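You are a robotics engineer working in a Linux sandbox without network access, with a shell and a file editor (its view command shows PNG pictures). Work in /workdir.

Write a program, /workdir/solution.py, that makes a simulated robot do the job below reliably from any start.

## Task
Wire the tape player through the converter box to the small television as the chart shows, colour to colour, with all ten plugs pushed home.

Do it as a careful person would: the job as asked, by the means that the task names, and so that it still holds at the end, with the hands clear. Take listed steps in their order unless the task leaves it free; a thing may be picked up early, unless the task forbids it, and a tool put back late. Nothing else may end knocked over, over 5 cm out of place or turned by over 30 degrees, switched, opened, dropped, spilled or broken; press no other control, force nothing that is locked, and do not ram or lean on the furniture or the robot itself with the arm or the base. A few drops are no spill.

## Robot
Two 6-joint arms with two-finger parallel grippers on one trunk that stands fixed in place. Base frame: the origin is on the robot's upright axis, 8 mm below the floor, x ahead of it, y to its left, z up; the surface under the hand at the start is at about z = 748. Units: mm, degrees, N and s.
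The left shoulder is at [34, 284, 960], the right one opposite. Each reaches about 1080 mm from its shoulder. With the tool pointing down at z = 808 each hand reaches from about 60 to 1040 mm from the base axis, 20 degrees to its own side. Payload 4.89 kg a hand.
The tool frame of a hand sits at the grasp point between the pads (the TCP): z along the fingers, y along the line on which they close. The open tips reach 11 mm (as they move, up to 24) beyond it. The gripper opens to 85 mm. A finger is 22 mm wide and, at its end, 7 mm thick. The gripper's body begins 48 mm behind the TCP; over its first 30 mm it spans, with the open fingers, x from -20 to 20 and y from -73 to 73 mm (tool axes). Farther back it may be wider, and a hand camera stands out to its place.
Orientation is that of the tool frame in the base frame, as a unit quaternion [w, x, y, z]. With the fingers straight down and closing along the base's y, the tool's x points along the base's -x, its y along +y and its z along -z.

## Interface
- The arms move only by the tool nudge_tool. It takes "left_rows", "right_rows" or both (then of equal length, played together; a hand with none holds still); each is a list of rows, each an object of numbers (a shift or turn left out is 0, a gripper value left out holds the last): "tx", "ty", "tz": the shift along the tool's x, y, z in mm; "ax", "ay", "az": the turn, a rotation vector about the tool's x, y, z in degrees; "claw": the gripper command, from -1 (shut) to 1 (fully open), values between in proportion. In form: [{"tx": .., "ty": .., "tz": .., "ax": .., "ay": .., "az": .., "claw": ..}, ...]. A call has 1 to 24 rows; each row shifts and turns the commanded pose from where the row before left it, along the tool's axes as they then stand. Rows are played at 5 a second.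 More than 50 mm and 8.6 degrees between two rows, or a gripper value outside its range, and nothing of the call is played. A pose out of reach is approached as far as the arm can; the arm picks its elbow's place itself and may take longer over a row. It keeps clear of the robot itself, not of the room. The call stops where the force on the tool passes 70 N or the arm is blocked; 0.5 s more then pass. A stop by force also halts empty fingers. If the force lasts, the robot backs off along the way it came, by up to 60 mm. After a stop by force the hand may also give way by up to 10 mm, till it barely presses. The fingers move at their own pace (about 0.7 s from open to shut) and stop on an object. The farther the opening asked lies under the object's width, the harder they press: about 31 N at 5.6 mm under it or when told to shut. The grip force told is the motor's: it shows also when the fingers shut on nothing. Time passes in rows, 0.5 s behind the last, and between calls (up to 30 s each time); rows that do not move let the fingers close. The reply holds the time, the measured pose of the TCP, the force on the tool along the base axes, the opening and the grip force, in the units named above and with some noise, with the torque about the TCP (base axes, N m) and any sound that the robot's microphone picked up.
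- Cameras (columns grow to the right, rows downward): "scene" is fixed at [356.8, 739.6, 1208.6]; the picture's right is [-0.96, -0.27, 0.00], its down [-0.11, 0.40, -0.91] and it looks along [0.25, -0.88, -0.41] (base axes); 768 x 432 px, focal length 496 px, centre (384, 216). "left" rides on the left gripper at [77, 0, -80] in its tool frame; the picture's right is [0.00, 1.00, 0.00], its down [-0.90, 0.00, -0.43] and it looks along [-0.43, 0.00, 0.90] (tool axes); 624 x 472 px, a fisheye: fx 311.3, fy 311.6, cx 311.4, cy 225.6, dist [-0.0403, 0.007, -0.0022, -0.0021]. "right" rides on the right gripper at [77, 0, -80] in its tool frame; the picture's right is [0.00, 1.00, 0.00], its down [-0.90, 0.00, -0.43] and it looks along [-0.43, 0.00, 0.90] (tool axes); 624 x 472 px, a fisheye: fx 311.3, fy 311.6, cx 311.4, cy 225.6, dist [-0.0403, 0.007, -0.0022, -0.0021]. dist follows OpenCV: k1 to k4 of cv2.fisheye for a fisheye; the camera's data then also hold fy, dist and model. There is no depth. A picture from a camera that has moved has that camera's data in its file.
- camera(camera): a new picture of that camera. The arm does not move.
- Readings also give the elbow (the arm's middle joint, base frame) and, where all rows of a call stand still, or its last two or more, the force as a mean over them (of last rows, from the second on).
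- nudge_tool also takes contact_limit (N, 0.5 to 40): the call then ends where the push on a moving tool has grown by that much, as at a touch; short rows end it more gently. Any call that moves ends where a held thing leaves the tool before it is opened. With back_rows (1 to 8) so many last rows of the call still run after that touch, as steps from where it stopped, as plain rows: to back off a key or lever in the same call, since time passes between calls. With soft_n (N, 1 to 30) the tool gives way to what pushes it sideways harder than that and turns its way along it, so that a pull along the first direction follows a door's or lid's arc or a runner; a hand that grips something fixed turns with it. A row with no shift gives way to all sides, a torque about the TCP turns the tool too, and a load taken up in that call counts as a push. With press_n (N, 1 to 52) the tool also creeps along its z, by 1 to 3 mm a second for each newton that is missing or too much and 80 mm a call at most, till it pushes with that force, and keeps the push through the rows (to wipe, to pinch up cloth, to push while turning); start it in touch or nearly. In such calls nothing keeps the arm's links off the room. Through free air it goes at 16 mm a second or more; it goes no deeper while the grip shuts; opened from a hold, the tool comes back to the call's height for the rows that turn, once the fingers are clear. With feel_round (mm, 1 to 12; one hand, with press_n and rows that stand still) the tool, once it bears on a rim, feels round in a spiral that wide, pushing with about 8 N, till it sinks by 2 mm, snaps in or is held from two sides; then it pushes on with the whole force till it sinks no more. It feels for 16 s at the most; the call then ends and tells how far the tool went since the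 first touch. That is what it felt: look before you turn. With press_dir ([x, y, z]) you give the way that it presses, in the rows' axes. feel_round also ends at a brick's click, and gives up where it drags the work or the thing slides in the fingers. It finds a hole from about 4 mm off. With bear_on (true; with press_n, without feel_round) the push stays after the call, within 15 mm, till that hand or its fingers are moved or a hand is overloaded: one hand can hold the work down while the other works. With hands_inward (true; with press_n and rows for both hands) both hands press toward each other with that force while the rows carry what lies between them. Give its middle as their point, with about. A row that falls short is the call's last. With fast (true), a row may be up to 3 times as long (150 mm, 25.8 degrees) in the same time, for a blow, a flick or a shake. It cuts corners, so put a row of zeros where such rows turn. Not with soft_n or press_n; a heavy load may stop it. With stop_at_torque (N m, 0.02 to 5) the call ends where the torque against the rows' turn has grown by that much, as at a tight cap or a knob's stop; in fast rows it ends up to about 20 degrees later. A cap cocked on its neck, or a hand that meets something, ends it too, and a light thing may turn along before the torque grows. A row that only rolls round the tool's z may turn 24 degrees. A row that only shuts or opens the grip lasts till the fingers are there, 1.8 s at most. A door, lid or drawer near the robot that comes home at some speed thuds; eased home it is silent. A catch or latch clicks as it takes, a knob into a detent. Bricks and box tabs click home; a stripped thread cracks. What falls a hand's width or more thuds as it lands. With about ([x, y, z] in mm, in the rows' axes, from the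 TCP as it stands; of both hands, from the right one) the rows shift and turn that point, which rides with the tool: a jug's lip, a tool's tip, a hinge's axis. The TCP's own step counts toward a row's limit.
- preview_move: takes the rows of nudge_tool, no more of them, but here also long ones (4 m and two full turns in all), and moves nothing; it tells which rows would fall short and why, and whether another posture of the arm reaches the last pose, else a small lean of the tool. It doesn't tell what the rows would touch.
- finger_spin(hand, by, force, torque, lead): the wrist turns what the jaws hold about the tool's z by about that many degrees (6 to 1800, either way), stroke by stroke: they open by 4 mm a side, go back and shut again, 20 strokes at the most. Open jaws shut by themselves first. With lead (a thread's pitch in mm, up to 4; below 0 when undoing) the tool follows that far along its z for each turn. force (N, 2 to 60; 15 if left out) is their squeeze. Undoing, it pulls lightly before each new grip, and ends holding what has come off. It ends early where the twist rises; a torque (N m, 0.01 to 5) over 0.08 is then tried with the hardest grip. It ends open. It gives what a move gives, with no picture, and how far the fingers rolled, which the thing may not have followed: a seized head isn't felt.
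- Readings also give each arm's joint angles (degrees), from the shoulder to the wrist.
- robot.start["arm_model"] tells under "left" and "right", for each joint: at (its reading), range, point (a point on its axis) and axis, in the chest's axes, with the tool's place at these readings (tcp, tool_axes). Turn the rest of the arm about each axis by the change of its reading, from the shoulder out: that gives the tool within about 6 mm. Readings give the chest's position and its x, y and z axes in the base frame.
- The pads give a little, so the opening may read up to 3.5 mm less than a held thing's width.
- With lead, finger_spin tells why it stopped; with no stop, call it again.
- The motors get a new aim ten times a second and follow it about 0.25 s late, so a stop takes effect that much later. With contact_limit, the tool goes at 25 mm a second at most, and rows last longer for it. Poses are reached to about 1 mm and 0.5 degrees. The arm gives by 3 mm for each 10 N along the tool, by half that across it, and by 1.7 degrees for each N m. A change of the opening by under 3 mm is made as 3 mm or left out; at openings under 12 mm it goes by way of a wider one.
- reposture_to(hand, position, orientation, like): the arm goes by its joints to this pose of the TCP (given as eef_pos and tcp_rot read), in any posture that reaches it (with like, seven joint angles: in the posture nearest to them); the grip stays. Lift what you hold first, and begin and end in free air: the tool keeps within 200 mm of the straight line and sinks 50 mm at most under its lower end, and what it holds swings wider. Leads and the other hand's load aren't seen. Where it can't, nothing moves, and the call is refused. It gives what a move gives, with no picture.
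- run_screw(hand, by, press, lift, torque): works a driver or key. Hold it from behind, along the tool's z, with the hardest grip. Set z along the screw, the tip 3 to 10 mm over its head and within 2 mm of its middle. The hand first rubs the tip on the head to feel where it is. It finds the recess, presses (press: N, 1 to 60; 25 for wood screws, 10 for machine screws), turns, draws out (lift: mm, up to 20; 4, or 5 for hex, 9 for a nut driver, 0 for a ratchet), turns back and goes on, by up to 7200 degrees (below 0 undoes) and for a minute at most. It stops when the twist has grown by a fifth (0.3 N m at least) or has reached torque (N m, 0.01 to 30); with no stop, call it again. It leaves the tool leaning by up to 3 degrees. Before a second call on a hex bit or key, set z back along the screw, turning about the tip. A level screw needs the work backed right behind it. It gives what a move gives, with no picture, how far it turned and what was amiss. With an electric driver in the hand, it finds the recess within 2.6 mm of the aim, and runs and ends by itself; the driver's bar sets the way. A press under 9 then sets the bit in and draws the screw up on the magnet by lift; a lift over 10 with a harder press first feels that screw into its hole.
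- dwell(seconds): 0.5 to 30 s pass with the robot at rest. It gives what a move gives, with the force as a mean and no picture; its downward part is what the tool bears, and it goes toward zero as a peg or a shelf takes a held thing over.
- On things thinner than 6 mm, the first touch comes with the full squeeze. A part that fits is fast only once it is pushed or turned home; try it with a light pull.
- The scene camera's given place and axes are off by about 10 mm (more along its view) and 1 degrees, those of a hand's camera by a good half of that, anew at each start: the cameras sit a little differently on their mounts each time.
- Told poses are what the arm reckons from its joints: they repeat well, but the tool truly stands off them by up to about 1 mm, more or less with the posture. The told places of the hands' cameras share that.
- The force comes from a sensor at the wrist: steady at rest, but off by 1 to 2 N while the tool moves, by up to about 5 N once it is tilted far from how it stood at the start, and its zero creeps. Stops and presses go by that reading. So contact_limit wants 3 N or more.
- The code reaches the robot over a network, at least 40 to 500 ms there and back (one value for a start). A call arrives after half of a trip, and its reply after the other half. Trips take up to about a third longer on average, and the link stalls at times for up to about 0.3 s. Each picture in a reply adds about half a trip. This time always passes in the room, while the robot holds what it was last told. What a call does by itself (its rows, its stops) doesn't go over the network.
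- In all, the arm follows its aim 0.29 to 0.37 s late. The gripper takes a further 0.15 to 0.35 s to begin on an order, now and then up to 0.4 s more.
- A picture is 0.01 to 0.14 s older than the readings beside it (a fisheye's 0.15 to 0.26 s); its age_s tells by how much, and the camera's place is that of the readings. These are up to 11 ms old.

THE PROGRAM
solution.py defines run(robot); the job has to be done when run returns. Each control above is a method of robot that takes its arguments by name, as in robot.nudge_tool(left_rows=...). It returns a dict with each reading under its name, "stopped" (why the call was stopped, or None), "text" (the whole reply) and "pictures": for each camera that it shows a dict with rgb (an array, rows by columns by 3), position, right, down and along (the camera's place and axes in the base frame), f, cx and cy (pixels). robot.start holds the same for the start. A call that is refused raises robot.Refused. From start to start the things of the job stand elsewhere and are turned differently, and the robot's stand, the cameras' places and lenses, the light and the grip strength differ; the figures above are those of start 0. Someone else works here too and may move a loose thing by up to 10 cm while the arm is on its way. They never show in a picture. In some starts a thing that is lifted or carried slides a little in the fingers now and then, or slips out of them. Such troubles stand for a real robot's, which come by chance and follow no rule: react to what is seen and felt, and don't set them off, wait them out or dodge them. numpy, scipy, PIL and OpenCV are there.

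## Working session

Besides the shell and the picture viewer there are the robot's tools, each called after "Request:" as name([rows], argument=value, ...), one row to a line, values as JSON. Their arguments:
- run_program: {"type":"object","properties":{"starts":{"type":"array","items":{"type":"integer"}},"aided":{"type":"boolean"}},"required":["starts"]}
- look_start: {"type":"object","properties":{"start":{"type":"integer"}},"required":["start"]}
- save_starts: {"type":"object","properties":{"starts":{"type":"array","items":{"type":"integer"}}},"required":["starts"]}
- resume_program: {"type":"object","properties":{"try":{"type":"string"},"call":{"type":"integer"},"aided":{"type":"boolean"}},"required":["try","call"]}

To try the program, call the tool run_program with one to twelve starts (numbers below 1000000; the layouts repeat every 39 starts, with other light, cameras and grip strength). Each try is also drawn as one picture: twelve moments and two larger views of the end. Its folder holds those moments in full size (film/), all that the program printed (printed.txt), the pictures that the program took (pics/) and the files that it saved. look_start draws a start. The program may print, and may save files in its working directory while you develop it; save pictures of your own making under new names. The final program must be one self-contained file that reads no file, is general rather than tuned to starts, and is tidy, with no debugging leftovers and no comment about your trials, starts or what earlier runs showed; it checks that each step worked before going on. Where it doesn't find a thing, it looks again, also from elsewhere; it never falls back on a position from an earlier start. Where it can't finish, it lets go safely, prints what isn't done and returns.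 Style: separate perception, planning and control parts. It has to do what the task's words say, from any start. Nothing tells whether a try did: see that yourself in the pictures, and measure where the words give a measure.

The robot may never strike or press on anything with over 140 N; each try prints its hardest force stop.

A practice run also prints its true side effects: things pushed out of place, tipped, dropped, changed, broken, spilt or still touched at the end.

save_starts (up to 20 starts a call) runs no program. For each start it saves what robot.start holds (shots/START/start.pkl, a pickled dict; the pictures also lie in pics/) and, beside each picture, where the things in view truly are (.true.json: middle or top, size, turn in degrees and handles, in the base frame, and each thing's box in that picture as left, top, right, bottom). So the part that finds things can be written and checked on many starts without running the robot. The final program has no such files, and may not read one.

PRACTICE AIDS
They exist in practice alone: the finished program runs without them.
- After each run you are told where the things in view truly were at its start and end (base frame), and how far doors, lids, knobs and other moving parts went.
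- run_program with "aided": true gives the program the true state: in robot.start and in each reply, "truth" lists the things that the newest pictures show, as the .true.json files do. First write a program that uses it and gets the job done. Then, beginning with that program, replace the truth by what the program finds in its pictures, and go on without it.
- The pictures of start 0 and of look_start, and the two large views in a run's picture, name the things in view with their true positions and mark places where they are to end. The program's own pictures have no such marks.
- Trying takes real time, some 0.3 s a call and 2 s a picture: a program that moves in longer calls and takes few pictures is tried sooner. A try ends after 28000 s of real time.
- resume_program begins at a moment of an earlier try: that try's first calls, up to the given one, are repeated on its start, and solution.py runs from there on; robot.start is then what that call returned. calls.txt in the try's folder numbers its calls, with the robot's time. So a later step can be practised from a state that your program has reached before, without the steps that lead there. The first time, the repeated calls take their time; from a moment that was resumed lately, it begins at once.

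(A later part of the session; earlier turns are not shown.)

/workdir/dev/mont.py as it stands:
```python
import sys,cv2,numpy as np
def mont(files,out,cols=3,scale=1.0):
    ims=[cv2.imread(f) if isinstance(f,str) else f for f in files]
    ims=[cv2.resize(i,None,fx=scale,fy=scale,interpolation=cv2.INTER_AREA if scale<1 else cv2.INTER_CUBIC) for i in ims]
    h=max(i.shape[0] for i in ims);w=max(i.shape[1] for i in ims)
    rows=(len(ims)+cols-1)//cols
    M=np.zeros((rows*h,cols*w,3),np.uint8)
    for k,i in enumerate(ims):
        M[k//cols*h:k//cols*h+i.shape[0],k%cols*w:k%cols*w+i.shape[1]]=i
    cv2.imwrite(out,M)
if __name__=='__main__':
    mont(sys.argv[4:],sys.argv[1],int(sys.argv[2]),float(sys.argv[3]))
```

```bash
cd /workdir && cat src/h_job.py dev/harness.py dev/env.py dev/lg dev/ed.py
```

```text
# ====================================================================== the job


class Wiring:
    def __init__(self, robot):
        self.arms = {hand: Arm(robot, hand) for hand in HANDS}
        self.done = set()

    def take_arm(self, hand):
        """This hand's arm, with the other one out of its way."""
        self.arms[OTHER[hand]].park()
        return self.arms[hand]

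    # ------------------------------------------------------------------ finding things

    def survey(self):
        for arm in self.arms.values():
            arm.move(PARKED[arm.hand], opening=FULL_OPENING)
        self.measure_desk(self.take_arm("right"))
        self.find_device(self.arms["right"], TELEVISION, self.arms["right"].desk.faces[CONVERTER].moved(y=-350))
        self.measure_desk(self.take_arm("left"))

    def measure_desk(self, arm):
        for x, y in ((590, 30), (560, 200), (560, -140), (680, 30)):
            arm.move(Pose(np.array([x, y, 950.0]), tool_axes(0, 28)), rest=2)
            views = [arm.look()]
            faces = rough_faces(views[0])
            if CONVERTER in faces:
                arm.desk.faces.update(faces)
                result = calibrate(views + [arm.look_from(tool) for tool in calibration_poses(arm.desk)])
                if result:
                    arm.mount, desk = result
                    arm.desk = Desk(arm.desk.faces | desk.faces, desk.neutral)
                    note('desk', arm.hand, arm.mount, arm.desk.faces[CONVERTER].p, arm.desk.faces[CONVERTER].yaw)  #D
                    return
        raise Trouble("the converter and the player weren't found")

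    def find_device(self, arm, device, guess):
        for y in (0, -120, 120):
            near = guess.moved(y=y)
            view = arm.look_from(viewpoint(near.at([0, 20, 35]), 340, near.yaw, 45))
            quality, face = search_face(view, device, near, 125)
            note('find', device.name, round(quality, 2), face.p, round(face.yaw, 1))  #D
            if quality > 0.55:
                return self.record(device, face)
        raise Trouble(f"the {device.name} wasn't found")

    def record(self, device, face):
        for arm in self.arms.values():
            arm.desk.faces[device] = face

    def find_mouth(self, arm, socket):
        """The exact place of an empty socket as it stands now."""
        device = socket.device
        for _ in range(2):
            views = [arm.look_from(tool) for tool in socket_poses(arm.desk.mouth(socket))]
            quality, face = 1.0, arm.desk.faces[device]
            if device.loose:
                quality, face = refine_face(views, device, face)
            mouth = pinpoint(views, face.moved(y=socket.y), socket.kind)
            note('mouth', round(quality, 2), mouth and arm.desk.mouth(socket).local(mouth.p), round(face.yaw - arm.desk.faces[device].yaw, 1))  #D
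            if mouth and quality > 0.4:
                if device.loose:
                    self.record(device, face)
                return mouth
            if device.loose:
                self.find_device(arm, device, arm.desk.faces[device])
        raise Trouble("the socket can't be seen")

    def find_plugs(self, lead, sockets):
        """Looks over the table, from the lead's own sockets outward, until it has seen the loose plugs."""
        desk = self.arms["left"].desk
        middle = np.mean([desk.faces[CONVERTER].local(desk.mouth(socket).p)[1] for socket in lead])
        plugs = []
        for y in middle + np.array([0, -170, 170, -340, 340]):
            tool = overview_pose(desk, y)
            arm = self.take_arm("left" if lead[0].device is PLAYER else "right")
            tints = arm.tints_from([tool])
            below = tints[0].view.pose.shifted([40, 0, 0]).raised_to(desk.table + PLUG_HEIGHT / 2).p
            plugs = distinct(plugs + loose_plugs(tints, lead[0].colour, {s.kind for s in sockets}, below, (220, 300)))
            note('overview', round(y), [dev_plug(p) for p in plugs])  #D
            if sum(plug.score > 0.86 for plug in plugs) >= len(sockets):
                break
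        return plugs

    # ------------------------------------------------------------------ one plug

    def pick_up(self, arm, guess, socket):
        """Grips the plug and lifts it. Returns it in the tool's frame."""
        tints = arm.tints_from(plug_poses(guess))
        found = loose_plugs(tints, guess.colour, [guess.kind], guess.pose.p, (70, 70))
        note('close', [dev_plug(p) for p in found])  #D
        if not found:
            raise Trouble("the plug isn't where it was seen")
        plug = max(found, key=lambda p: p.score - np.linalg.norm(p.pose.p - guess.pose.p) / 300)
        cord = trace_cord(tints, plug, arm.desk.table, 130)
        clutter = clutter_around(tints, plug, cord, arm.desk.table)
        grasp = plan_grasp(arm.hand, arm.desk, plug, socket, clutter)
        dev_save('pick', plug=plug, cord=cord, clutter=clutter, grasp=grasp)  #D
        if grasp is None:
            raise Trouble("the plug can't be gripped where it lies")
        note('grasp', grasp.opening, 'snags', grasp.snags, 'cost', round(grasp.cost, 1), grasp.entry, 'cord', len(cord))  #D
        arm.travel(drawn_back(grasp.tool, 60), opening=grasp.opening if grasp.entry is None else 0, rest=2)
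        arm.look()  #D
        if grasp.entry is not None:
            over = drawn_back(grasp.tool, PLUG_HEIGHT + 0.5)
            arm.move(drawn_back(grasp.tool, 60).shifted(grasp.entry))
            arm.move(over.shifted(grasp.entry), over, contact_limit=10)
            arm.grip(grasp.opening)
        else:
            arm.move(drawn_back(grasp.tool, 15), step=15)
        error = arm.aim.p - arm.tool.p
        arm.attempt(grasp.tool.shifted(error), contact_limit=8)
        arm.grip(0)
        arm.look()  #D
        held = as_held(plug, arm.tool)
        note('gripped', arm.opening, grasp.tool.local(arm.tool.p), dev_held(arm, held))  #D
        if abs(arm.opening - plug.kind.width) > 1.8:
            raise Trouble(f"the fingers shut to {arm.opening:.0f} mm on a plug of {plug.kind.width} mm")
        return held

    def carry(self, arm, held, *places):
        """Takes the plug through these poses, and stops if its cord holds it back."""
        arm.move(*(place @ held.pose.inv() for place in places), contact_limit=10, rest=2)
        if abs(arm.opening - held.kind.width) > 2:
            raise Trouble("the plug has slipped out of the fingers")

    def inspect(self, arm, held, mouth, leeway):
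        """Looks at how the plug sits between the fingers."""
        tints = []
        for x, y in ((-125, 8), (-110, -8)):
            tool = Pose(mouth.at([x, y, CARRY_HEIGHT - SOCKET_HEIGHT + FINGER_TIP]), tool_axes(mouth.yaw, 0))
            self.carry(arm, held, tool @ held.pose)
            tints.append(tints_of(arm.look(), arm.desk))
        seen = held_plug(tints, held, (leeway, 0.7, 1.5, 0.1, 6, 1))
        note('held', round(seen.score, 2), held.pose.local(seen.pose.p), rotvec(held.pose.R.T @ seen.pose.R), 'nose', held.pose.local(seen.pose.at([held.kind.nose, 0, 0])) - [held.kind.nose, 0, 0], dev_held(arm, held))  #D
        dev_save('held', held=held, seen=seen)  #D
        return seen if seen.score > 0.7 else held

    def brace(self, arm, socket, mouth, held):
        """Has the other hand bear down on the socket's device. Returns that hand's arm, or None."""
        helper = self.arms[OTHER[arm.hand]]
        tool = plan_brace(helper.hand, helper.desk, socket, [tool_at(mouth, held, d) for d in (-20, held.kind.home)])
        if tool is None:
            note('no brace')  #D
            return None
        helper.move(tool.moved(z=-110).shifted(30 * UP), tool.shifted(15 * UP), opening=0)
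        helper.attempt(tool.shifted(-12 * UP), step=3, contact_limit=4)
        note('brace', helper.desk.faces[socket.device].local(tool.at([0, 0, 24])), tool.R[:, 2], 'touch', helper.tool.p - tool.p, helper.force)  #D
        helper.attempt(rest=8, press_n=35, press_dir=list(-UP @ tool.R), bear_on=True)
        note('braced', helper.tool.p - tool.p, helper.force)  #D
        return helper

    def seat(self, arm, held, socket, mouth):
        held = self.inspect(arm, held, mouth, 1.5)
        ready = mouth.moved(x=-held.kind.nose - 20)
        self.carry(arm, held, ready.moved(x=-10, z=20), ready)
        helper = self.brace(arm, socket, mouth, held) if socket.device is TELEVISION else None
        try:
            for y, z in ((0, 0), (0, 1.5), (0, -1.5), (1.3, 0), (-1.3, 0), (0, 3), (0, -3)):
                outcome, depth = push_in(arm, mouth.moved(y=y, z=z), held)
                arm.look()  #D
                note('push', y, z, outcome, round(depth, 1), dev_held(arm, held))  #D
                if outcome == "home":
                    return
                if outcome != "rim":
                    break
            arm.move(tool_at(mouth, held, -20), step=10)
            raise Trouble("the plug doesn't go home")
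        finally:
            if helper:
                helper.move(helper.aim.shifted(30 * UP), step=10)
                helper.move(helper.aim.moved(z=-110), PARKED[helper.hand])

    def let_go(self, arm):
        if arm.opening < 40:
            arm.grip(arm.opening + 12)
        if arm.tool.p[2] < arm.desk.table + 110:
            arm.attempt(drawn_back(arm.aim, arm.desk.table + 120 - arm.aim.p[2]), step=20)

    def connect(self, lead):
        """Puts one more plug of a lead into its socket."""
        sockets = [socket for socket in lead if socket not in self.done]
        choice = choose_end(self.arms["left"].desk, self.find_plugs(lead, sockets), sockets)
        if choice is None:
            raise Trouble("no loose plug was found")
        plug, socket = choice
        arm = self.take_arm(choose_hand({hand: arm.desk for hand, arm in self.arms.items()}, plug, socket))
        note('=====', socket, arm.hand)  #D
        mouth = self.find_mouth(arm, socket)
        try:
            held = self.pick_up(arm, plug, socket)
            lifted = drawn_back(arm.aim, 25) @ held.pose
            self.carry(arm, held, lifted, lifted.raised_to(arm.desk.table + CARRY_HEIGHT))
            self.seat(arm, held, socket, mouth)
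            self.done.add(socket)
        finally:
            self.let_go(arm)

    def wire(self, lead):
        troubles = 0
        while troubles < 3 and not self.done.issuperset(lead):
            try:
                self.connect(lead)
            except Trouble as trouble:
                print(f"{lead[0].colour} lead: {trouble}")
                troubles += 1


def run(robot):
    wiring = Wiring(robot)
    dev_start(wiring)  #D
    try:
        wiring.survey()
        for lead in LEADS:
            wiring.wire(lead)
    except Trouble as trouble:
        print(trouble)
    dev_end(wiring)  #D
    for arm in wiring.arms.values():
        arm.park()
    missing = [str(socket) for socket in SOCKETS if socket not in wiring.done]
    print("Not done: " + ", ".join(missing) if missing else "All ten plugs are home.")


import builtins, pickle, time, sys as _sys
np.set_printoptions(precision=2,suppress=True,linewidth=250,legacy='1.25')
DEV=dict(n=0,truth=[],t=0,t0=time.time(),calls=0)
def note(*a):
    with open('log.txt','a') as f: builtins.print(f"[{DEV['t']:.0f}s v{DEV['n']}]",*a,file=f)
def print(*a):
    note('PRINT',*a); builtins.print(*[str(x)[:90] for x in a])
def _pk(x):
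    if isinstance(x,Pose): return ('Pose',x.p,x.R)
    if isinstance(x,Plug): return ('Plug',x.colour,x.kind.name,x.pose.p,x.pose.R,x.score)
    if isinstance(x,Grasp): return ('Grasp',{k:_pk(v) for k,v in x.__dict__.items()})
    return x
def dev_save(tag,**k):
    with open('data.pkl','ab') as f: pickle.dump(dict(tag=tag,n=DEV['n'],**{a:_pk(b) for a,b in k.items()}),f)
def dev_moved(arm):
    DEV['t']=arm.reply['time_s']
    if arm.reply['stopped']: note('  STOP',arm.reply['stopped'][:130],arm.force)
    if arm.reply.get('heard'): note('  HEARD',arm.reply['heard'])
    e=np.linalg.norm(arm.aim.p-arm.tool.p)
    if e>14: note('  SHORT',arm.hand,arm.aim.p-arm.tool.p,[k for k in arm.reply if k not in arm.robot.start])
def _true():
    out=[]
    for t in DEV['truth'] or []:
        if 'plug' in t['name'] and 'size' in t:
            k={(12,52):PHONO,(12,48):BARREL,(21,47):HDMI,(17,47):USB}[round(t['size'][0]),round(t['size'][2])]
            out.append(Plug(t['name'].split()[0],k,Pose(np.array(t['centre'],float),heading(t['yaw']+90,t['tilt']-90)).moved((k.tail-k.nose)/2)))
    return out
def dev_plug(p):
    s=f"{p.kind.name} {p.pose.p.round().astype(int)} y{p.pose.yaw:.0f} p{p.pose.pitch:.0f} s{p.score:.2f}"
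    t=min(_true(),key=lambda t:np.linalg.norm(t.pose.p-p.pose.p),default=None)
    if t is None: return s
    if np.linalg.norm(t.pose.p-p.pose.p)>20: return s+' FALSE'
    return s+(f" WRONG {t.colour}{t.kind.name}" if (t.colour,t.kind)!=(p.colour,p.kind) else '')+f" err{t.pose.local(p.pose.p).round(1)} {wrap(p.pose.yaw-t.pose.yaw):.0f} {p.pose.pitch-t.pose.pitch:.0f}"
def dev_held(arm,held):
    P=arm.tool@held.pose
    t=min(_true(),key=lambda t:np.linalg.norm(t.pose.p-P.p),default=None)
    if t is None: return ''
    return f"TRUE {P.local(t.pose.p).round(1)} pitch {t.pose.pitch-P.pitch:.0f} nose {(P.local(t.pose.at([t.kind.nose,0,0]))-[t.kind.nose,0,0]).round(1)}"
class _Spy:
    def __init__(s,r): s.r=r
    def __getattr__(s,k): return getattr(s.r,k)
    def camera(s,**k):
        rep=s.r.camera(**k); DEV['truth']=rep.get('truth'); return rep
_look=Arm.look
def _dev_look(arm):
    v=_look(arm); f=_sys._getframe(1)
    while f.f_code.co_name in('look_from','tints_from','<listcomp>'): f=f.f_back
    with open('views.pkl','ab') as o: pickle.dump(dict(tag=f.f_code.co_name,hand=arm.hand,png=cv2.imencode('.png',v.rgb)[1],told=(v.told.p,v.told.R),pose=(v.pose.p,v.pose.R),tool=(v.tool.p,v.tool.R),opening=v.opening,truth=DEV['truth'],t=DEV['t'],faces={k.name:(p.p,p.R) for k,p in arm.desk.faces.items()},neutral=arm.desk.neutral),o)
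    DEV['n']+=1
    return v
Arm.look=_dev_look
def dev_start(w):
    for a in w.arms.values(): a.robot=_Spy(a.robot)
def dev_end(w):
    note('END real',round(time.time()-DEV['t0']))
import glob as _g
for _f in sorted(_g.glob('/workdir/src/*.py')): exec(compile(open(_f).read(),_f,'exec'))
import pickle,glob,sys,time,os
sys.path.insert(0,'/workdir/dev')
from mont import mont
np.set_printoptions(precision=2,suppress=True,linewidth=200)
cal4=pickle.load(open('/workdir/dev/cal4.pkl','rb'))
def mkview(d): return View(d['rgb'],Pose(*d['told']),Pose(*d['pose']),Pose(*d['tool']),d['opening'],np.array([311.3,311.6]),np.array([311.4,225.6]),np.array([-0.0403,0.007,-0.0022,-0.0021]))
def load(path):
    out=[]
    with open(path+'/views.pkl','rb') as f:
        while True:
            try: d=pickle.load(f)
            except EOFError: break
            if 'png' in d: d['rgb']=cv2.imdecode(d['png'],1)
            d['view']=mkview(d)
            if d.get('faces'): d['desk']=Desk({k:Pose(*d['faces'][k.name]) for k in (CONVERTER,PLAYER,TELEVISION) if k.name in d['faces']},d['neutral'])
            out.append(d)
    return out
def true_tv(D,z):
    tv=[t for d in D for t in d['truth'] if 'telev' in t['name']][0]
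    return Pose(np.array([*tv['centre'][:2],z]),heading(tv['yaw']+90)).moved(-70)
def upright(rgb): return np.ascontiguousarray(rgb[::-1,::-1,::-1])
def load_old(run):
    D=load(run); cal5=pickle.load(open('/workdir/dev/cal5.pkl','rb'))
    for d in D:
        m,f,n=cal5[run.split('_')[1],d['hand']]
        d['view']=replace(d['view'],pose=d['view'].told.moved(*m))
        d['desk']=Desk({k:Pose(*f[k.name]) for k in (CONVERTER,PLAYER,TELEVISION)},n)
    return D
def true_plugs(truth):
    out=[]
    for t in truth or []:
        if 'plug' in t['name'] and 'size' in t:
            k={(12,52):PHONO,(12,48):BARREL,(21,47):HDMI,(17,47):USB}[round(t['size'][0]),round(t['size'][2])]
            out.append(Plug(t['name'].split()[0],k,Pose(np.array(t['centre'],float),heading(t['yaw']+90,t['tilt']-90)).moved((k.tail-k.nose)/2)))
    return out
def draw_plug(im,view,plug,col=(0,255,0),k=1,off=(0,0)):
    for part in plug.kind.parts[:-1]:
        c=cv2.convexHull((((view.project(plug.pose.at(part))-off+0.5)*k-0.5)*16).round().astype(np.int32))
        cv2.polylines(im,[c],True,col,1,cv2.LINE_AA,4)
def shade_img(t):
    im=t.shades@np.array([[255,0,0],[200,200,0],[0,60,255],[0,200,120]])
    return (np.clip(im,0,255)*(0.25+0.75*t.known[...,None])+40*(1-t.known[...,None])).astype(np.uint8)
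def crop(t,plugs,r=45,k=4,shade=False,at=None):
    c=t.view.project(plugs[0].pose.p if at is None else at).astype(int); o=c-r
    im=shade_img(t) if shade else t.view.rgb
    im=np.pad(im,((300,300),(300,300),(0,0)))[o[1]+300:o[1]+300+2*r,o[0]+300:o[0]+300+2*r]
    im=cv2.resize(im,None,fx=k,fy=k,interpolation=cv2.INTER_CUBIC)
    for p,col in zip(plugs,[(255,255,255),(255,0,255),(0,255,255)]): draw_plug(im,t.view,p,col,k,o)
    return upright(im)
#!/bin/bash
# lg RUN [pattern-to-keep]
grep -v "  cmd \|HEARD snap\|   end " /workdir/runs/$1/log.txt | grep -E "${2:-.}" | sed 's/  */ /g; s/\[ /[/g; s/ \]/]/g; s/the force on the tool changed by as much as was[^[]*/contact /' | cut -c1-${W:-200}
def sub(path,*pairs):
    s=open('/workdir/'+path).read()
    for a,b in zip(pairs[::2],pairs[1::2]):
        assert s.count(a)==1,(s.count(a),a)
        s=s.replace(a,b)
    open('/workdir/'+path,'w').write(s)
def between(path,a,b,new):
    s=open('/workdir/'+path).read(); assert s.count(a)==1,(s.count(a),a)
    i=s.index(a); j=len(s) if b is None else s.index(b,i+len(a))
    open('/workdir/'+path,'w').write(s[:i]+new+s[j:])
```

```bash
cd /workdir && for r in 3 16 26; do echo "#### $r"; W=230 dev/lg 007_start$r "PRINT|=====|close|grasp|gripped|STOP|overview" | awk '/yellow|white/{f=1} f' | head -40; done; ls runs/007_start3 runs/007_start3/film
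```

```text
#### 3
[128s v34] overview 92 ['phono [796 -146 756] y-21 p1 s0.85 err[0.6 0.5 0.] 1 1', 'phono [865 73 756] y10 p3 s0.75 WRONG yellowphono err[-10. 5.6 -2.9] 11 11']
[130s v35] overview -78 ['phono [796 -146 756] y-21 p1 s0.85 err[0.6 0.5 0.] 1 1', 'phono [865 73 756] y10 p3 s0.75 WRONG yellowphono err[-10. 5.6 -2.9] 11 11', 'phono [875 95 756] y16 p1 s0.68 FALSE']
[134s v36] overview 262 ['phono [796 -146 756] y-21 p1 s0.85 err[0.6 0.5 0.] 1 1', 'phono [746 37 756] y12 p-0 s0.79 FALSE', 'phono [887 60 756] y10 p0 s0.79 WRONG yellowphono err[12.2 -6.8 0.1] 11 8', 'phono [865 73 756] y10 p3 s
[138s v37] overview -248 ['phono [796 -146 756] y-21 p1 s0.85 err[0.6 0.5 0.] 1 1', 'phono [746 37 756] y12 p-0 s0.79 FALSE', 'phono [887 60 756] y10 p0 s0.79 WRONG yellowphono err[12.2 -6.8 0.1] 11 8', 'phono [865 73 756] y10 p3 
[143s v38] overview 432 ['phono [796 -146 756] y-21 p1 s0.85 err[0.6 0.5 0.] 1 1', 'phono [746 37 756] y12 p-0 s0.79 FALSE', 'phono [887 60 756] y10 p0 s0.79 WRONG yellowphono err[12.2 -6.8 0.1] 11 8', 'phono [865 73 756] y10 p3 s
[146s v38] ===== red plug in the converter right
[162s v44] close ['phono [795 -146 756] y-21 p1 s0.83 err[-0.3 -0. -0.2] 1 1']
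[162s v44] grasp 22 snags 1 cost 13.7 [-6. 10.39 0.] cord 25
[173s v46] gripped 12.3 [-0.17 0.33 0.31] TRUE [0. 0.5 0.2] pitch -1 nose [0. -0.6 -0.5]
[208s v50] overview -195 ['hdmi [712 -167 756] y-68 p1 s0.96 err[1.1 -1.2 1.] 1 1', 'hdmi [815 -133 756] y-71 p2 s0.95 err[2.1 -1.5 1.] 0 2', 'hdmi [548 -61 756] y-91 p-3 s0.77 FALSE', 'hdmi [528 -328 756] y82 p-2 s0.75 FALSE']
[208s v50] ===== black plug in the television right
[222s v56] close ['hdmi [713 -166 754] y-69 p1 s0.98 err[0.6 -0.2 -0.6] 0 1']
[222s v56] grasp 37 snags 0 cost -2.3 None cord 25
[231s v58] gripped 20.7 [-0.49 0.14 0.3] TRUE [-0.5 0. 1.6] pitch -1 nose [-0.5 -0.1 1.2]
[286s v62] overview -196 ['hdmi [758 -37 756] y57 p-1 s0.95 err[-3.4 -0. -0.2] 1 2', 'hdmi [548 -57 756] y-90 p-3 s0.76 FALSE', 'hdmi [525 -353 756] y79 p-3 s0.74 FALSE', 'hdmi [516 -416 756] y-73 p1 s0.69 FALSE']
[286s v62] ===== black plug in the converter right
[300s v68] close ['hdmi [760 -36 755] y57 p-2 s0.97 err[-1.3 -0.7 -0.8] 1 1']
[300s v68] grasp 37 snags 1 cost 4.7 [0. 12. 0.] cord 25
[313s v70] gripped 21.3 [-0.09 0.15 -1.24] TRUE [4. -0. 1.9] pitch 2 nose [4. 0.1 2.6]
[354s v75] overview -196 ['usb [684 -344 756] y3 p-1 s0.97 err[-0.5 -0.8 1.] -1 -1', 'barrel [677 -233 756] y5 p-0 s0.89 err[-2.1 -0.6 0.] 1 -0', 'usb [896 -252 756] y-97 p-0 s0.69 FALSE', 'barrel [558 43 756] y-158 p-0 s0.67 FALS
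[354s v75] ===== grey plug in the converter right
[368s v81] close ['barrel [677 -233 755] y4 p1 s0.87 err[-1.7 -0.7 -0.5] 0 1']
[368s v81] grasp 28 snags 11 cost 21.7 [20. 0. 0.] cord 25
[379s v83] gripped 12.0 [-0.98 0.21 -1.18] TRUE [7.8 0.9 1.2] pitch 3 nose [7.8 0.3 2.5]
[439s v92] PRINT grey lead: the plug doesn't go home
[441s v93] overview -196 ['usb [688 -343 756] y-39 p-1 s0.96 err[-0.8 -0.4 1.] -1 -1', 'barrel [816 -223 756] y-21 p-0 s0.96 err[-1.6 -1.2 -0.] 1 -0', 'usb [897 -252 756] y-96 p-0 s0.75 FALSE']
[441s v93] ===== grey plug in the converter right
[455s v99] close ['barrel [816 -222 756] y-21 p0 s0.94 err[-1.5 -0.8 -0.2] 1 0']
[455s v99] grasp 28 snags 0 cost -2.3 None cord 25
[462s v101] gripped 12.3 [0.39 0.9 0.59] TRUE [1.1 0.9 0.2] pitch -0 nose [1.1 1. 0.1]
[495s v105] overview -196 ['usb [687 -343 756] y-41 p-0 s0.96 err[-0.9 -0.3 1.] 0 -0', 'usb [897 -251 756] y-95 p-0 s0.70 FALSE']
[495s v105] ===== grey plug in the television right
[508s v111] close ['usb [689 -343 755] y-41 p0 s0.98 err[0.2 0.1 0.4] 0 0']
[508s v111] grasp 33 snags 0 cost -2.3 None cord 25
[516s v113] gripped 16.8 [0.11 -0.52 0.33] TRUE [-0.2 0.4 0.6] pitch -0 nose [-0.2 0.3 0.5]
[565s v116] PRINT grey lead: the plug doesn't go home
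[567s v117] overview -195 ['usb [807 -314 756] y-12 p-2 s0.94 err[-1.5 -0.8 -0.] -1 0', 'usb [897 -252 756] y-95 p-0 s0.71 FALSE']
[567s v117] ===== grey plug in the television right
[581s v123] close ['usb [807 -313 756] y-12 p-2 s0.96 err[-1.3 -0.6 0.4] -1 -0']
[581s v123] grasp 33 snags 0 cost -2.3 None cord 25
#### 16
[418s v80] overview -32 ['usb [694 -296 744] y-9 p-1 s0.97 err[-0.1 0.5 -0.1] -1 -1', 'barrel [589 397 744] y-26 p-0 s0.93 WRONG whitephono err[-2.2 1.4 -0.] 0 -0', 'barrel [708 -186 744] y-7 p-1 s0.82 err[-0. 1.4 -0.1] 1 -1', 'us
[418s v80] ===== grey plug in the converter right
[433s v86] close ['barrel [708 -186 744] y-7 p-1 s0.89 err[-0.3 1.5 -0.3] 1 -1']
[433s v86] grasp 18 snags 0 cost 1.0 None cord 25
[441s v88] gripped 12.5 [0.07 0.05 0.32] TRUE [-0. 0.3 0.3] pitch 1 nose [-0. 0. 0.9]
[481s v92] overview -202 ['usb [696 -290 744] y-45 p1 s0.95 err[-1.3 0.4 -0.1] 0 1', 'usb [814 -29 744] y93 p1 s0.80 FALSE']
[481s v92] ===== grey plug in the television right
[506s v101] close ['usb [696 -290 744] y-45 p1 s0.98 err[-1. 0.4 0.1] 0 1']
[506s v101] grasp 33 snags 0 cost -2.3 None cord 25
[515s v103] gripped 17.2 [0.5 -0.07 0.18] TRUE [1. -0.3 -0.1] pitch -1 nose [1. -0.4 -0.4]
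[541s v105] STOP stopped in row 5 (left hand): contact [-0.1 0.2 0.8]
[580s v107] overview 92 ['phono [582 211 744] y-20 p-1 s0.93 err[-1.2 0.6 -0.1] 0 -1', 'phono [583 167 744] y-1 p-0 s0.92 err[-1. 1.2 -0.1] 0 -0']
[580s v107] ===== yellow plug in the player left
[596s v113] close ['phono [583 211 744] y-20 p0 s0.95 err[-0.9 0.7 0.5] 0 0', 'phono [583 167 744] y-1 p1 s0.94 err[-0.8 1.4 0.3] -0 1']
[596s v113] grasp 28 snags 0 cost 3.7 [10.39 6. 0.] cord 25
[604s v114] STOP stopped in row 3 (left hand): contact [-1. -0.6 0.4]
[607s v114] PRINT yellow lead: stopped in row 3 (left hand): contact 
[609s v115] overview 92 ['phono [581 203 744] y-26 p-0 s0.93 err[-2.3 0.8 -0.] -0 -0', 'phono [583 167 744] y-0 p-0 s0.93 err[-1.2 0.8 -0.1] -0 -0']
[609s v115] ===== yellow plug in the player left
[624s v121] close ['phono [581 203 744] y-26 p1 s0.95 err[-2. 1. 0.1] -0 1', 'phono [583 167 744] y-0 p1 s0.95 err[-0.8 1.1 0.1] -0 1']
[624s v121] grasp 28 snags 0 cost 0.7 None cord 25
[633s v123] gripped 12.5 [0.25 0.06 -0.54] TRUE [1.6 -0.2 -0.1] pitch -1 nose [1.6 -0.1 -0.5]
[673s v127] overview 92 ['phono [630 271 744] y25 p0 s0.91 err[-1.2 1.4 -1.1] 1 1', 'phono [703 382 744] y10 p1 s0.75 FALSE']
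[673s v127] ===== yellow plug in the converter left
[689s v133] close ['phono [630 271 744] y24 p-1 s0.93 err[-0.9 1.5 -0.9] 0 0']
[689s v133] grasp 28 snags 0 cost -2.3 None cord 25
[698s v135] gripped 12.5 [-0.6 -0.02 0.44] TRUE [0.5 -0.3 -0.2] pitch 1 nose [0.5 -0.4 0.2]
[739s v139] overview 92 ['phono [589 397 744] y-26 p0 s0.94 err[-2.4 0.9 -0.1] 0 0', 'phono [636 496 744] y-27 p0 s0.92 err[-3.6 1.3 -0.1] -1 0', 'phono [766 -32 744] y2 p1 s0.71 FALSE']
[739s v139] ===== white plug in the converter left
[755s v145] close ['phono [590 396 745] y-25 p-0 s0.98 err[-0.8 0.9 0.8] 1 -0']
[755s v145] grasp 28 snags 0 cost -2.3 None cord 22
[764s v147] gripped 12.5 [0.23 -0.07 -0.25] TRUE [1.3 0.5 -0.8] pitch 0 nose [1.3 0.2 -0.8]
[819s v152] overview 92 ['phono [621 439 744] y65 p0 s0.92 err[-1.5 1. -0.1] 1 0', 'phono [738 131 744] y-1 p1 s0.74 FALSE', 'phono [769 -32 744] y2 p0 s0.74 FALSE']
[819s v152] ===== white plug in the player left
[835s v158] close ['phono [622 441 745] y64 p-0 s0.98 err[0.1 0.5 0.5] 0 -0']
[835s v158] grasp 28 snags 0 cost -2.3 None cord 25
[844s v160] gripped 12.0 [0.42 -0.12 0.11] TRUE [-0.1 -0.3 -0.5] pitch 0 nose [-0.1 -0.6 -0.4]
[881s v163] PRINT Not done: black plug in the converter, black plug in the television
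#### 26
[444s v93] overview -34 ['usb [756 -380 752] y-12 p-3 s0.85 err[2. -0.2 -4.3] 2 14', 'usb [463 -765 752] y-99 p2 s0.79 FALSE', 'usb [783 153 752] y27 p-1 s0.74 WRONG whitephono err[-0.8 1.8 -0.9] 3 -1', 'usb [854 -289 752] y-94 p0
[449s v94] overview -544 ['usb [756 -380 752] y-12 p-3 s0.85 err[2. -0.2 -4.3] 2 14', 'usb [463 -765 752] y-99 p2 s0.79 FALSE', 'usb [783 153 752] y27 p-1 s0.74 WRONG whitephono err[-0.8 1.8 -0.9] 3 -1', 'usb [854 -289 752] y-94 p
[454s v95] overview 136 ['usb [870 -42 752] y-105 p1 s0.85 FALSE', 'usb [756 -380 752] y-12 p-3 s0.85 err[2. -0.2 -4.3] 2 14', 'usb [463 -765 752] y-99 p2 s0.79 FALSE', 'usb [783 153 752] y27 p-1 s0.74 WRONG whitephono err[-0.8 1.
[454s v95] ===== grey plug in the television right
[469s v101] close ['usb [755 -379 758] y166 p17 s0.78 err[-0.5 0.7 0.8] -180 34']
[469s v101] PRINT grey lead: the plug can't be gripped where it lies
[472s v102] overview -204 ['usb [756 -380 752] y-12 p-3 s0.84 err[1.8 -0.1 -4.4] 2 14', 'usb [853 -295 752] y-93 p-0 s0.66 FALSE']
[474s v103] overview -374 ['usb [756 -380 752] y-12 p-3 s0.84 err[1.8 -0.1 -4.4] 2 14', 'usb [463 -766 752] y-100 p3 s0.78 FALSE', 'usb [853 -295 752] y-93 p-0 s0.66 FALSE']
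[478s v104] overview -34 ['usb [756 -380 752] y-12 p-3 s0.84 err[1.8 -0.1 -4.4] 2 14', 'usb [463 -766 752] y-100 p3 s0.78 FALSE', 'usb [781 152 752] y26 p0 s0.74 WRONG whitephono err[-2.6 2.1 -0.9] 2 0', 'usb [853 -295 752] y-93 p
[482s v105] overview -544 ['usb [756 -380 752] y-12 p-3 s0.84 err[1.8 -0.1 -4.4] 2 14', 'usb [463 -766 752] y-100 p3 s0.78 FALSE', 'usb [781 152 752] y26 p0 s0.74 WRONG whitephono err[-2.6 2.1 -0.9] 2 0', 'usb [458 -423 752] y112 
[487s v106] overview 136 ['usb [756 -380 752] y-12 p-3 s0.84 err[1.8 -0.1 -4.4] 2 14', 'usb [463 -766 752] y-100 p3 s0.78 FALSE', 'usb [872 -38 752] y44 p-3 s0.78 FALSE', 'usb [781 152 752] y26 p0 s0.74 WRONG whitephono err[-2.6 2
[487s v106] ===== grey plug in the television right
[502s v112] close ['usb [755 -379 758] y166 p16 s0.78 err[-0.8 0.7 1.3] -180 33']
[502s v112] PRINT grey lead: the plug can't be gripped where it lies
[510s v113] overview 90 ['phono [656 52 752] y16 p-0 s0.94 err[-0. -0.4 -0.8] 1 -0', 'phono [674 -53 752] y12 p-0 s0.93 err[-1.5 0.1 -1.1] 1 3']
[514s v113] ===== yellow plug in the converter right
[529s v119] close ['phono [674 -52 754] y11 p-2 s0.96 err[-1.1 0.5 0.9] 0 1']
[529s v119] grasp 22 snags 36 cost 48.7 [12. 0. 0.] cord 25
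[539s v120] STOP stopped in row 1 (right hand): contact [-2.6 -0.4 1.3]
[541s v121] gripped 12.0 [-0.57 -0.26 -2.81] TRUE [0.6 -0. -1.1] pitch 2 nose [0.6 -0.1 -0.]
[579s v125] overview 90 ['phono [659 51 752] y46 p1 s0.94 err[-0.7 -0.2 -0.8] -0 1', 'phono [791 -169 752] y-5 p2 s0.70 FALSE']
[579s v125] ===== yellow plug in the player left
[593s v131] close ['phono [659 52 752] y46 p0 s0.95 err[-0.5 -0.1 -0.9] -0 0']
[593s v131] grasp 28 snags 9 cost 33.2 [0. 12. 0.] cord 25
[601s v132] STOP stopped in row 3 (left hand): contact [0.1 0.3 0.3]
[604s v132] PRINT yellow lead: stopped in row 3 (left hand): contact 
[607s v133] overview 90 ['phono [663 47 752] y49 p-0 s0.92 err[-1.6 -0.8 -0.9] 1 1', 'phono [799 -169 752] y-4 p1 s0.78 FALSE']
[607s v133] ===== yellow plug in the player left
[620s v139] close ['phono [664 48 752] y48 p-0 s0.94 err[-0.2 -0.6 -0.9] 0 1']
[620s v139] grasp 28 snags 5 cost 23.2 None cord 25
[629s v141] gripped 0.0 [-0.52 -0.7 -2.98] TRUE [4.4 -0.3 2.3] pitch 8 nose [4.1 -1.5 6.7]
[633s v141] PRINT yellow lead: the fingers shut to 0 mm on a plug of 12 mm
[636s v142] overview 90 ['phono [665 54 752] y49 p1 s0.93 err[0.4 -0.8 -0.8] -0 1', 'phono [797 -169 752] y-4 p1 s0.77 FALSE']
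[636s v142] ===== yellow plug in the player left
[649s v148] close ['phono [665 53 752] y49 p0 s0.94 err[-0.4 -0.7 -0.6] 0 0']
[649s v148] grasp 22 snags 20 cost 32.7 [10.39 6. 0.] cord 25
[662s v150] gripped 12.0 [-1.72 -1.49 -1.91] TRUE [1.1 0.1 0.6] pitch -0 nose [1.1 0.1 0.4]
[699s v154] overview 90 ['phono [740 253 752] y25 p-1 s0.92 err[0.6 0.5 -0.8] 1 -1', 'phono [783 152 752] y26 p-0 s0.92 err[-1.3 0.9 -0.8] 2 -0', 'phono [807 -290 752] y-5 p1 s0.73 FALSE']
[699s v154] ===== white plug in the converter left
[714s v160] close ['phono [784 152 753] y24 p0 s0.95 err[-0.5 0.5 -0.3] 0 0']
runs/007_start3:
calls.txt
data.pkl
film
film.png
log.txt
pics
printed.txt
solution.py
views.pkl

runs/007_start3/film:
00_0s.png
01_45s.png
02_72s.png
03_109s.png
04_155s.png
05_194s.png
06_274s.png
07_340s.png
08_470s.png
09_649s.png
10_721s.png
11_841s.png
```

View /workdir/runs/007_start16/film.png

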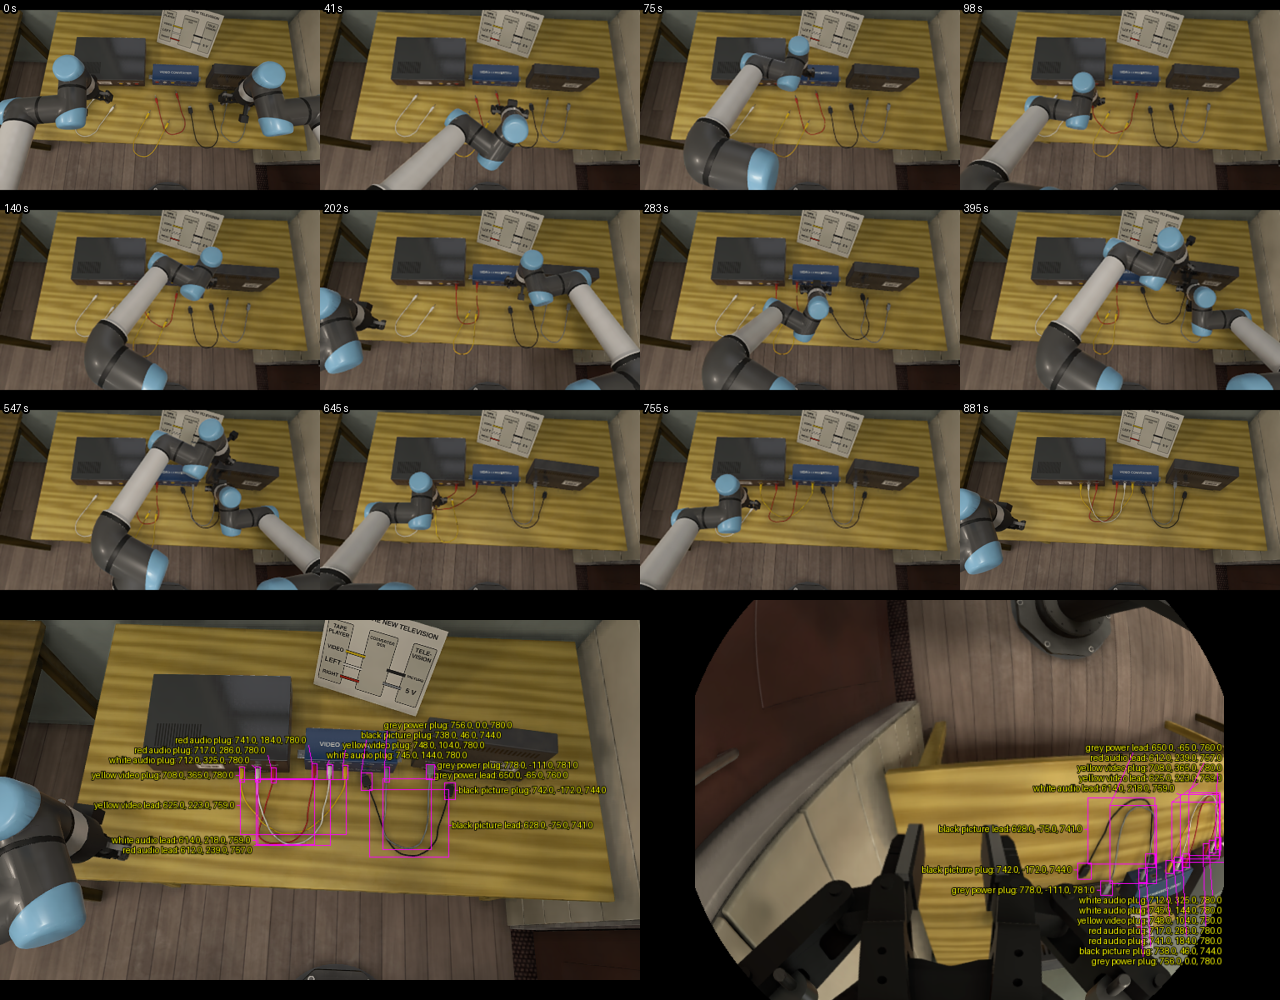

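```bash
cd /workdir && W=200 dev/lg 007_start16 "PRINT|=====|held|push|brace|STOP" | sed -n 5,32p; echo ------3; W=260 dev/lg 007_start3 "PRINT|=====|close|overview" | awk '/^\[6[3-9]|^\[7/' | head -24; cat dev/push.py; python dev/push.py 007_start16 all | head -12
```

```text
[163s v40] held 0.96 [0.05 0.9 -0.59] [-0. -1.25 -0.07] nose [0.04 0.86 0.06] TRUE [-0.1 -0.2 0.1] pitch -1 nose [-0.1 -1.1 -0.2]
[182s v41] push 0 0 home 12.5 TRUE [0.5 -0.8 1.] pitch -1 nose [0.5 -1. 0.7]
[192s v42] ===== black plug in the television right
[228s v52] held 0.96 [0.56 0.49 0.11] [-0. -1.3 -0.74] nose [0.55 0.19 0.64] TRUE [-0.1 0.1 0.9] pitch -1 nose [-0.1 -0.2 0.6]
[240s v52] brace [30. 47. 165.] [0.19 -0.38 -0.91] touch [-31.65 64.71 101.98] [-0.3 0.6 -0.2]
[242s v52] braced [-30.95 64.41 53.68] [0.21 0.86 -0.63]
[257s v53] push 0 0 yielding 13.0 TRUE [-0.4 -0.7 0.6] pitch -2 nose [-0.4 -0.3 -0.2]
[270s v53] PRINT black lead: the plug doesn't go home
[279s v55] ===== black plug in the converter left
[313s v65] held 0.98 [0.11 0.54 -0.01] [-0. -0.87 -0.28] nose [0.11 0.43 0.34] TRUE [-0.7 -0. 0.8] pitch 2 nose [-0.7 -0.1 1.5]
[322s v65] PRINT black lead: the left arm doesn't get to its place
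[330s v66] ===== black plug in the television right
[364s v76] held 0.96 [0.42 0.33 0.08] [-0. -1.96 -0.65] nose [0.41 0.07 0.87] TRUE [0.5 -0.5 -0.] pitch 0 nose [0.5 -0.5 -0.]
[377s v76] brace [30. 47. 165.] [0.19 -0.38 -0.91] touch [-31.59 64.95 86.68] [0.1 0.3 -0.4]
[379s v76] braced [-30.89 64.75 38.18] [-0.01 0.25 -0.39]
[396s v77] push 0 0 yielding 14.9 TRUE [-0.8 -0.3 0.2] pitch -2 nose [-0.8 -0.2 -0.5]
[408s v77] PRINT black lead: the plug doesn't go home
[418s v80] ===== grey plug in the converter right
[456s v90] held 0.97 [0.06 0.52 0.5] [-0. -2.81 -0.15] nose [0.02 0.45 1.78] TRUE [-0.2 -0. 0.7] pitch 2 nose [-0.3 0.3 1.5]
[474s v91] push 0 0 home 9.1 TRUE [0.3 -0.2 0.7] pitch -2 nose [0.3 -0.2 -0.1]
[481s v92] ===== grey plug in the television right
[530s v105] held 0.96 [0.38 0.39 0.17] [-0. -2.98 -0.71] nose [0.35 0.11 1.37] TRUE [0.4 0.5 0.] pitch -1 nose [0.4 0.5 -0.2]
[541s v105] STOP stopped in row 5 (left hand): contact [-0.1 0.2 0.8]
[541s v105] brace [30. 95. 165.] [0.11 -0.41 -0.91] touch [-0.37 0.13 -4.82] [-0.1 0.2 0.8]
[544s v105] braced [-0.77 0.43 -4.82] [-2.4 0.58 26.25]
[560s v106] push 0 0 home 8.6 TRUE [0.6 -0.7 0.1] pitch -2 nose [0.6 -0.4 -0.6]
[580s v107] ===== yellow plug in the player left
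[604s v114] STOP stopped in row 3 (left hand): contact [-1. -0.6 0.4]
------3
[64s v20] overview 262 ['phono [780 -38 756] y-10 p-0 s0.92 err[-0.4 -0.1 -0.] 0 -0', 'phono [802 -145 756] y-2 p1 s0.86 err[5.5 1. 0.1] 6 1', 'phono [669 -21 756] y1 p0 s0.76 FALSE', 'phono [639 -25 756] y-167 p1 s0.68 FALSE']
[68s v21] overview -248 ['phono [780 -38 756] y-10 p-0 s0.92 err[-0.4 -0.1 -0.] 0 -0', 'phono [802 -145 756] y-2 p1 s0.86 err[5.5 1. 0.1] 6 1', 'phono [669 -21 756] y1 p0 s0.76 FALSE', 'phono [639 -25 756] y-167 p1 s0.68 FALSE']
[72s v22] overview 432 ['phono [780 -38 756] y-10 p-0 s0.92 err[-0.4 -0.1 -0.] 0 -0', 'phono [802 -145 756] y-2 p1 s0.86 err[5.5 1. 0.1] 6 1', 'phono [669 -21 756] y1 p0 s0.76 FALSE', 'phono [639 -25 756] y-167 p1 s0.68 FALSE']
[72s v22] ===== red plug in the player left
[637s v128] PRINT grey lead: the plug doesn't go home
[644s v129] overview 92 ['phono [803 112 756] y-12 p1 s0.93 err[0.7 0.3 0.] 0 1', 'phono [874 70 756] y-2 p-1 s0.91 err[0.7 0.2 -0.2] -2 3', 'phono [788 61 756] y17 p2 s0.70 FALSE']
[644s v129] ===== yellow plug in the converter left
[658s v135] close []
[660s v135] PRINT yellow lead: the plug isn't where it was seen
[662s v136] overview 92 ['phono [803 112 756] y-12 p0 s0.93 err[1.3 0.4 0.] 0 0', 'phono [873 70 756] y-3 p-0 s0.90 err[0.4 0.3 -0.3] -3 4', 'phono [787 60 756] y18 p2 s0.69 FALSE']
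[662s v136] ===== yellow plug in the converter left
[676s v142] close []
[678s v142] PRINT yellow lead: the plug isn't where it was seen
[680s v143] overview 92 ['phono [802 112 756] y-11 p-1 s0.92 err[-0.1 0.5 -0.] 1 -1', 'phono [874 71 756] y-4 p-1 s0.89 err[0.5 0.6 -0.3] -4 3', 'phono [788 61 756] y18 p2 s0.71 FALSE']
[680s v143] ===== yellow plug in the converter left
[693s v149] close []
[696s v149] PRINT yellow lead: the plug isn't where it was seen
[698s v150] overview 92 ['phono [701 174 756] y9 p-0 s0.95 err[0.2 0.7 -0.] 0 -0', 'phono [718 72 756] y5 p-0 s0.95 err[-0.2 -0.5 0.] 0 -0', 'phono [852 -245 756] y-8 p1 s0.86 FALSE']
[702s v150] ===== white plug in the converter right
[717s v156] close ['phono [717 72 756] y5 p0 s0.97 err[-1.2 -1. -0.2] 0 0']
[778s v163] overview 92 ['phono [706 172 756] y53 p-0 s0.93 err[-1.5 -1.1 0.] -0 -0', 'phono [852 -245 756] y-8 p0 s0.86 FALSE', 'phono [852 -80 756] y-8 p1 s0.75 FALSE']
[778s v163] ===== white plug in the player left
[792s v169] close ['phono [706 173 756] y52 p0 s0.96 err[-0.5 -0.8 0.5] -1 0']
import sys,re
only='all' not in sys.argv
for run in [a for a in sys.argv[1:] if a!='all']:
    cur=[];name=''
    for l in open(f'/workdir/runs/{run}/log.txt'):
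        if '=====' in l: name=l.split('=====')[1].replace(' plug in the','').strip()
        if '  cmd ' in l:
            a=re.findall(r'-?\d+\.\d*',l.split('cmd')[1]); a=list(map(float,a)); cur.append(f"{a[1]:.1f}:{-a[4]:.0f}"+('*' if 'snap' in l else '')); last=a
        if '] push ' in l:
            if not only or 'home' not in l: print(run[9:],l.split(']')[0][1:],name,re.sub(r' +',' ',l.split('push')[1].strip()),'| yz',last[2:4],'F',last[5:7],'\n     ',' '.join(cur))
            cur=[]
16 121s v29 red player left 0 0 home 12.6 TRUE [ 0.3 -1.1 0.4] pitch 0 nose [ 0.3 -1.2 0.4] | yz [0.6, 0.0] F [2.0, 2.0] 
      -0.8:0 1.3:0 3.6:3 5.8:4 7.3:6 8.6:10 9.7:11 11.6:10 12.6:10*
16 182s v41 red converter left 0 0 home 12.5 TRUE [ 0.5 -0.8 1. ] pitch -1 nose [ 0.5 -1. 0.7] | yz [0.1, 0.1] F [2.6, 3.9] 
      -0.5:-0 0.6:4 3.7:3 5.5:4 7.6:8 8.9:12 9.5:15 9.6:15 12.5:13*
16 257s v53 black television right 0 0 yielding 13.0 TRUE [-0.4 -0.7 0.6] pitch -2 nose [-0.4 -0.3 -0.2] | yz [0.4, 0.3] F [1.4, 0.6] 
      -0.2:0 1.1:1 2.1:6 3.2:10 4.2:12 5.6:13 6.3:16 8.5:12 9.8:14 13.0:8
16 396s v77 black television right 0 0 yielding 14.9 TRUE [-0.8 -0.3 0.2] pitch -2 nose [-0.8 -0.2 -0.5] | yz [1.0, 0.4] F [1.0, 0.4] 
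      -0.6:-0 0.9:2 2.1:6 4.8:9 4.8:10 7.5:8 8.9:9 8.9:10 10.7:11 13.0:9 14.9:8
16 474s v91 grey converter right 0 0 home 9.1 TRUE [ 0.3 -0.2 0.7] pitch -2 nose [ 0.3 -0.2 -0.1] | yz [0.4, 0.1] F [-2.2, 2.0] 
      -0.6:-0 1.9:2 3.8:4 5.0:8 6.7:9 8.0:9 9.1:9*
16 560s v106 grey television right 0 0 home 8.6 TRUE [ 0.6 -0.7 0.1] pitch -2 nose [ 0.6 -0.4 -0.6] | yz [0.0, 0.6] F [-1.8, 3.6] 
      -0.3:0 0.8:4 1.5:7 2.7:13 3.3:14 4.6:17 4.7:20 7.2:18 8.6:16*
```

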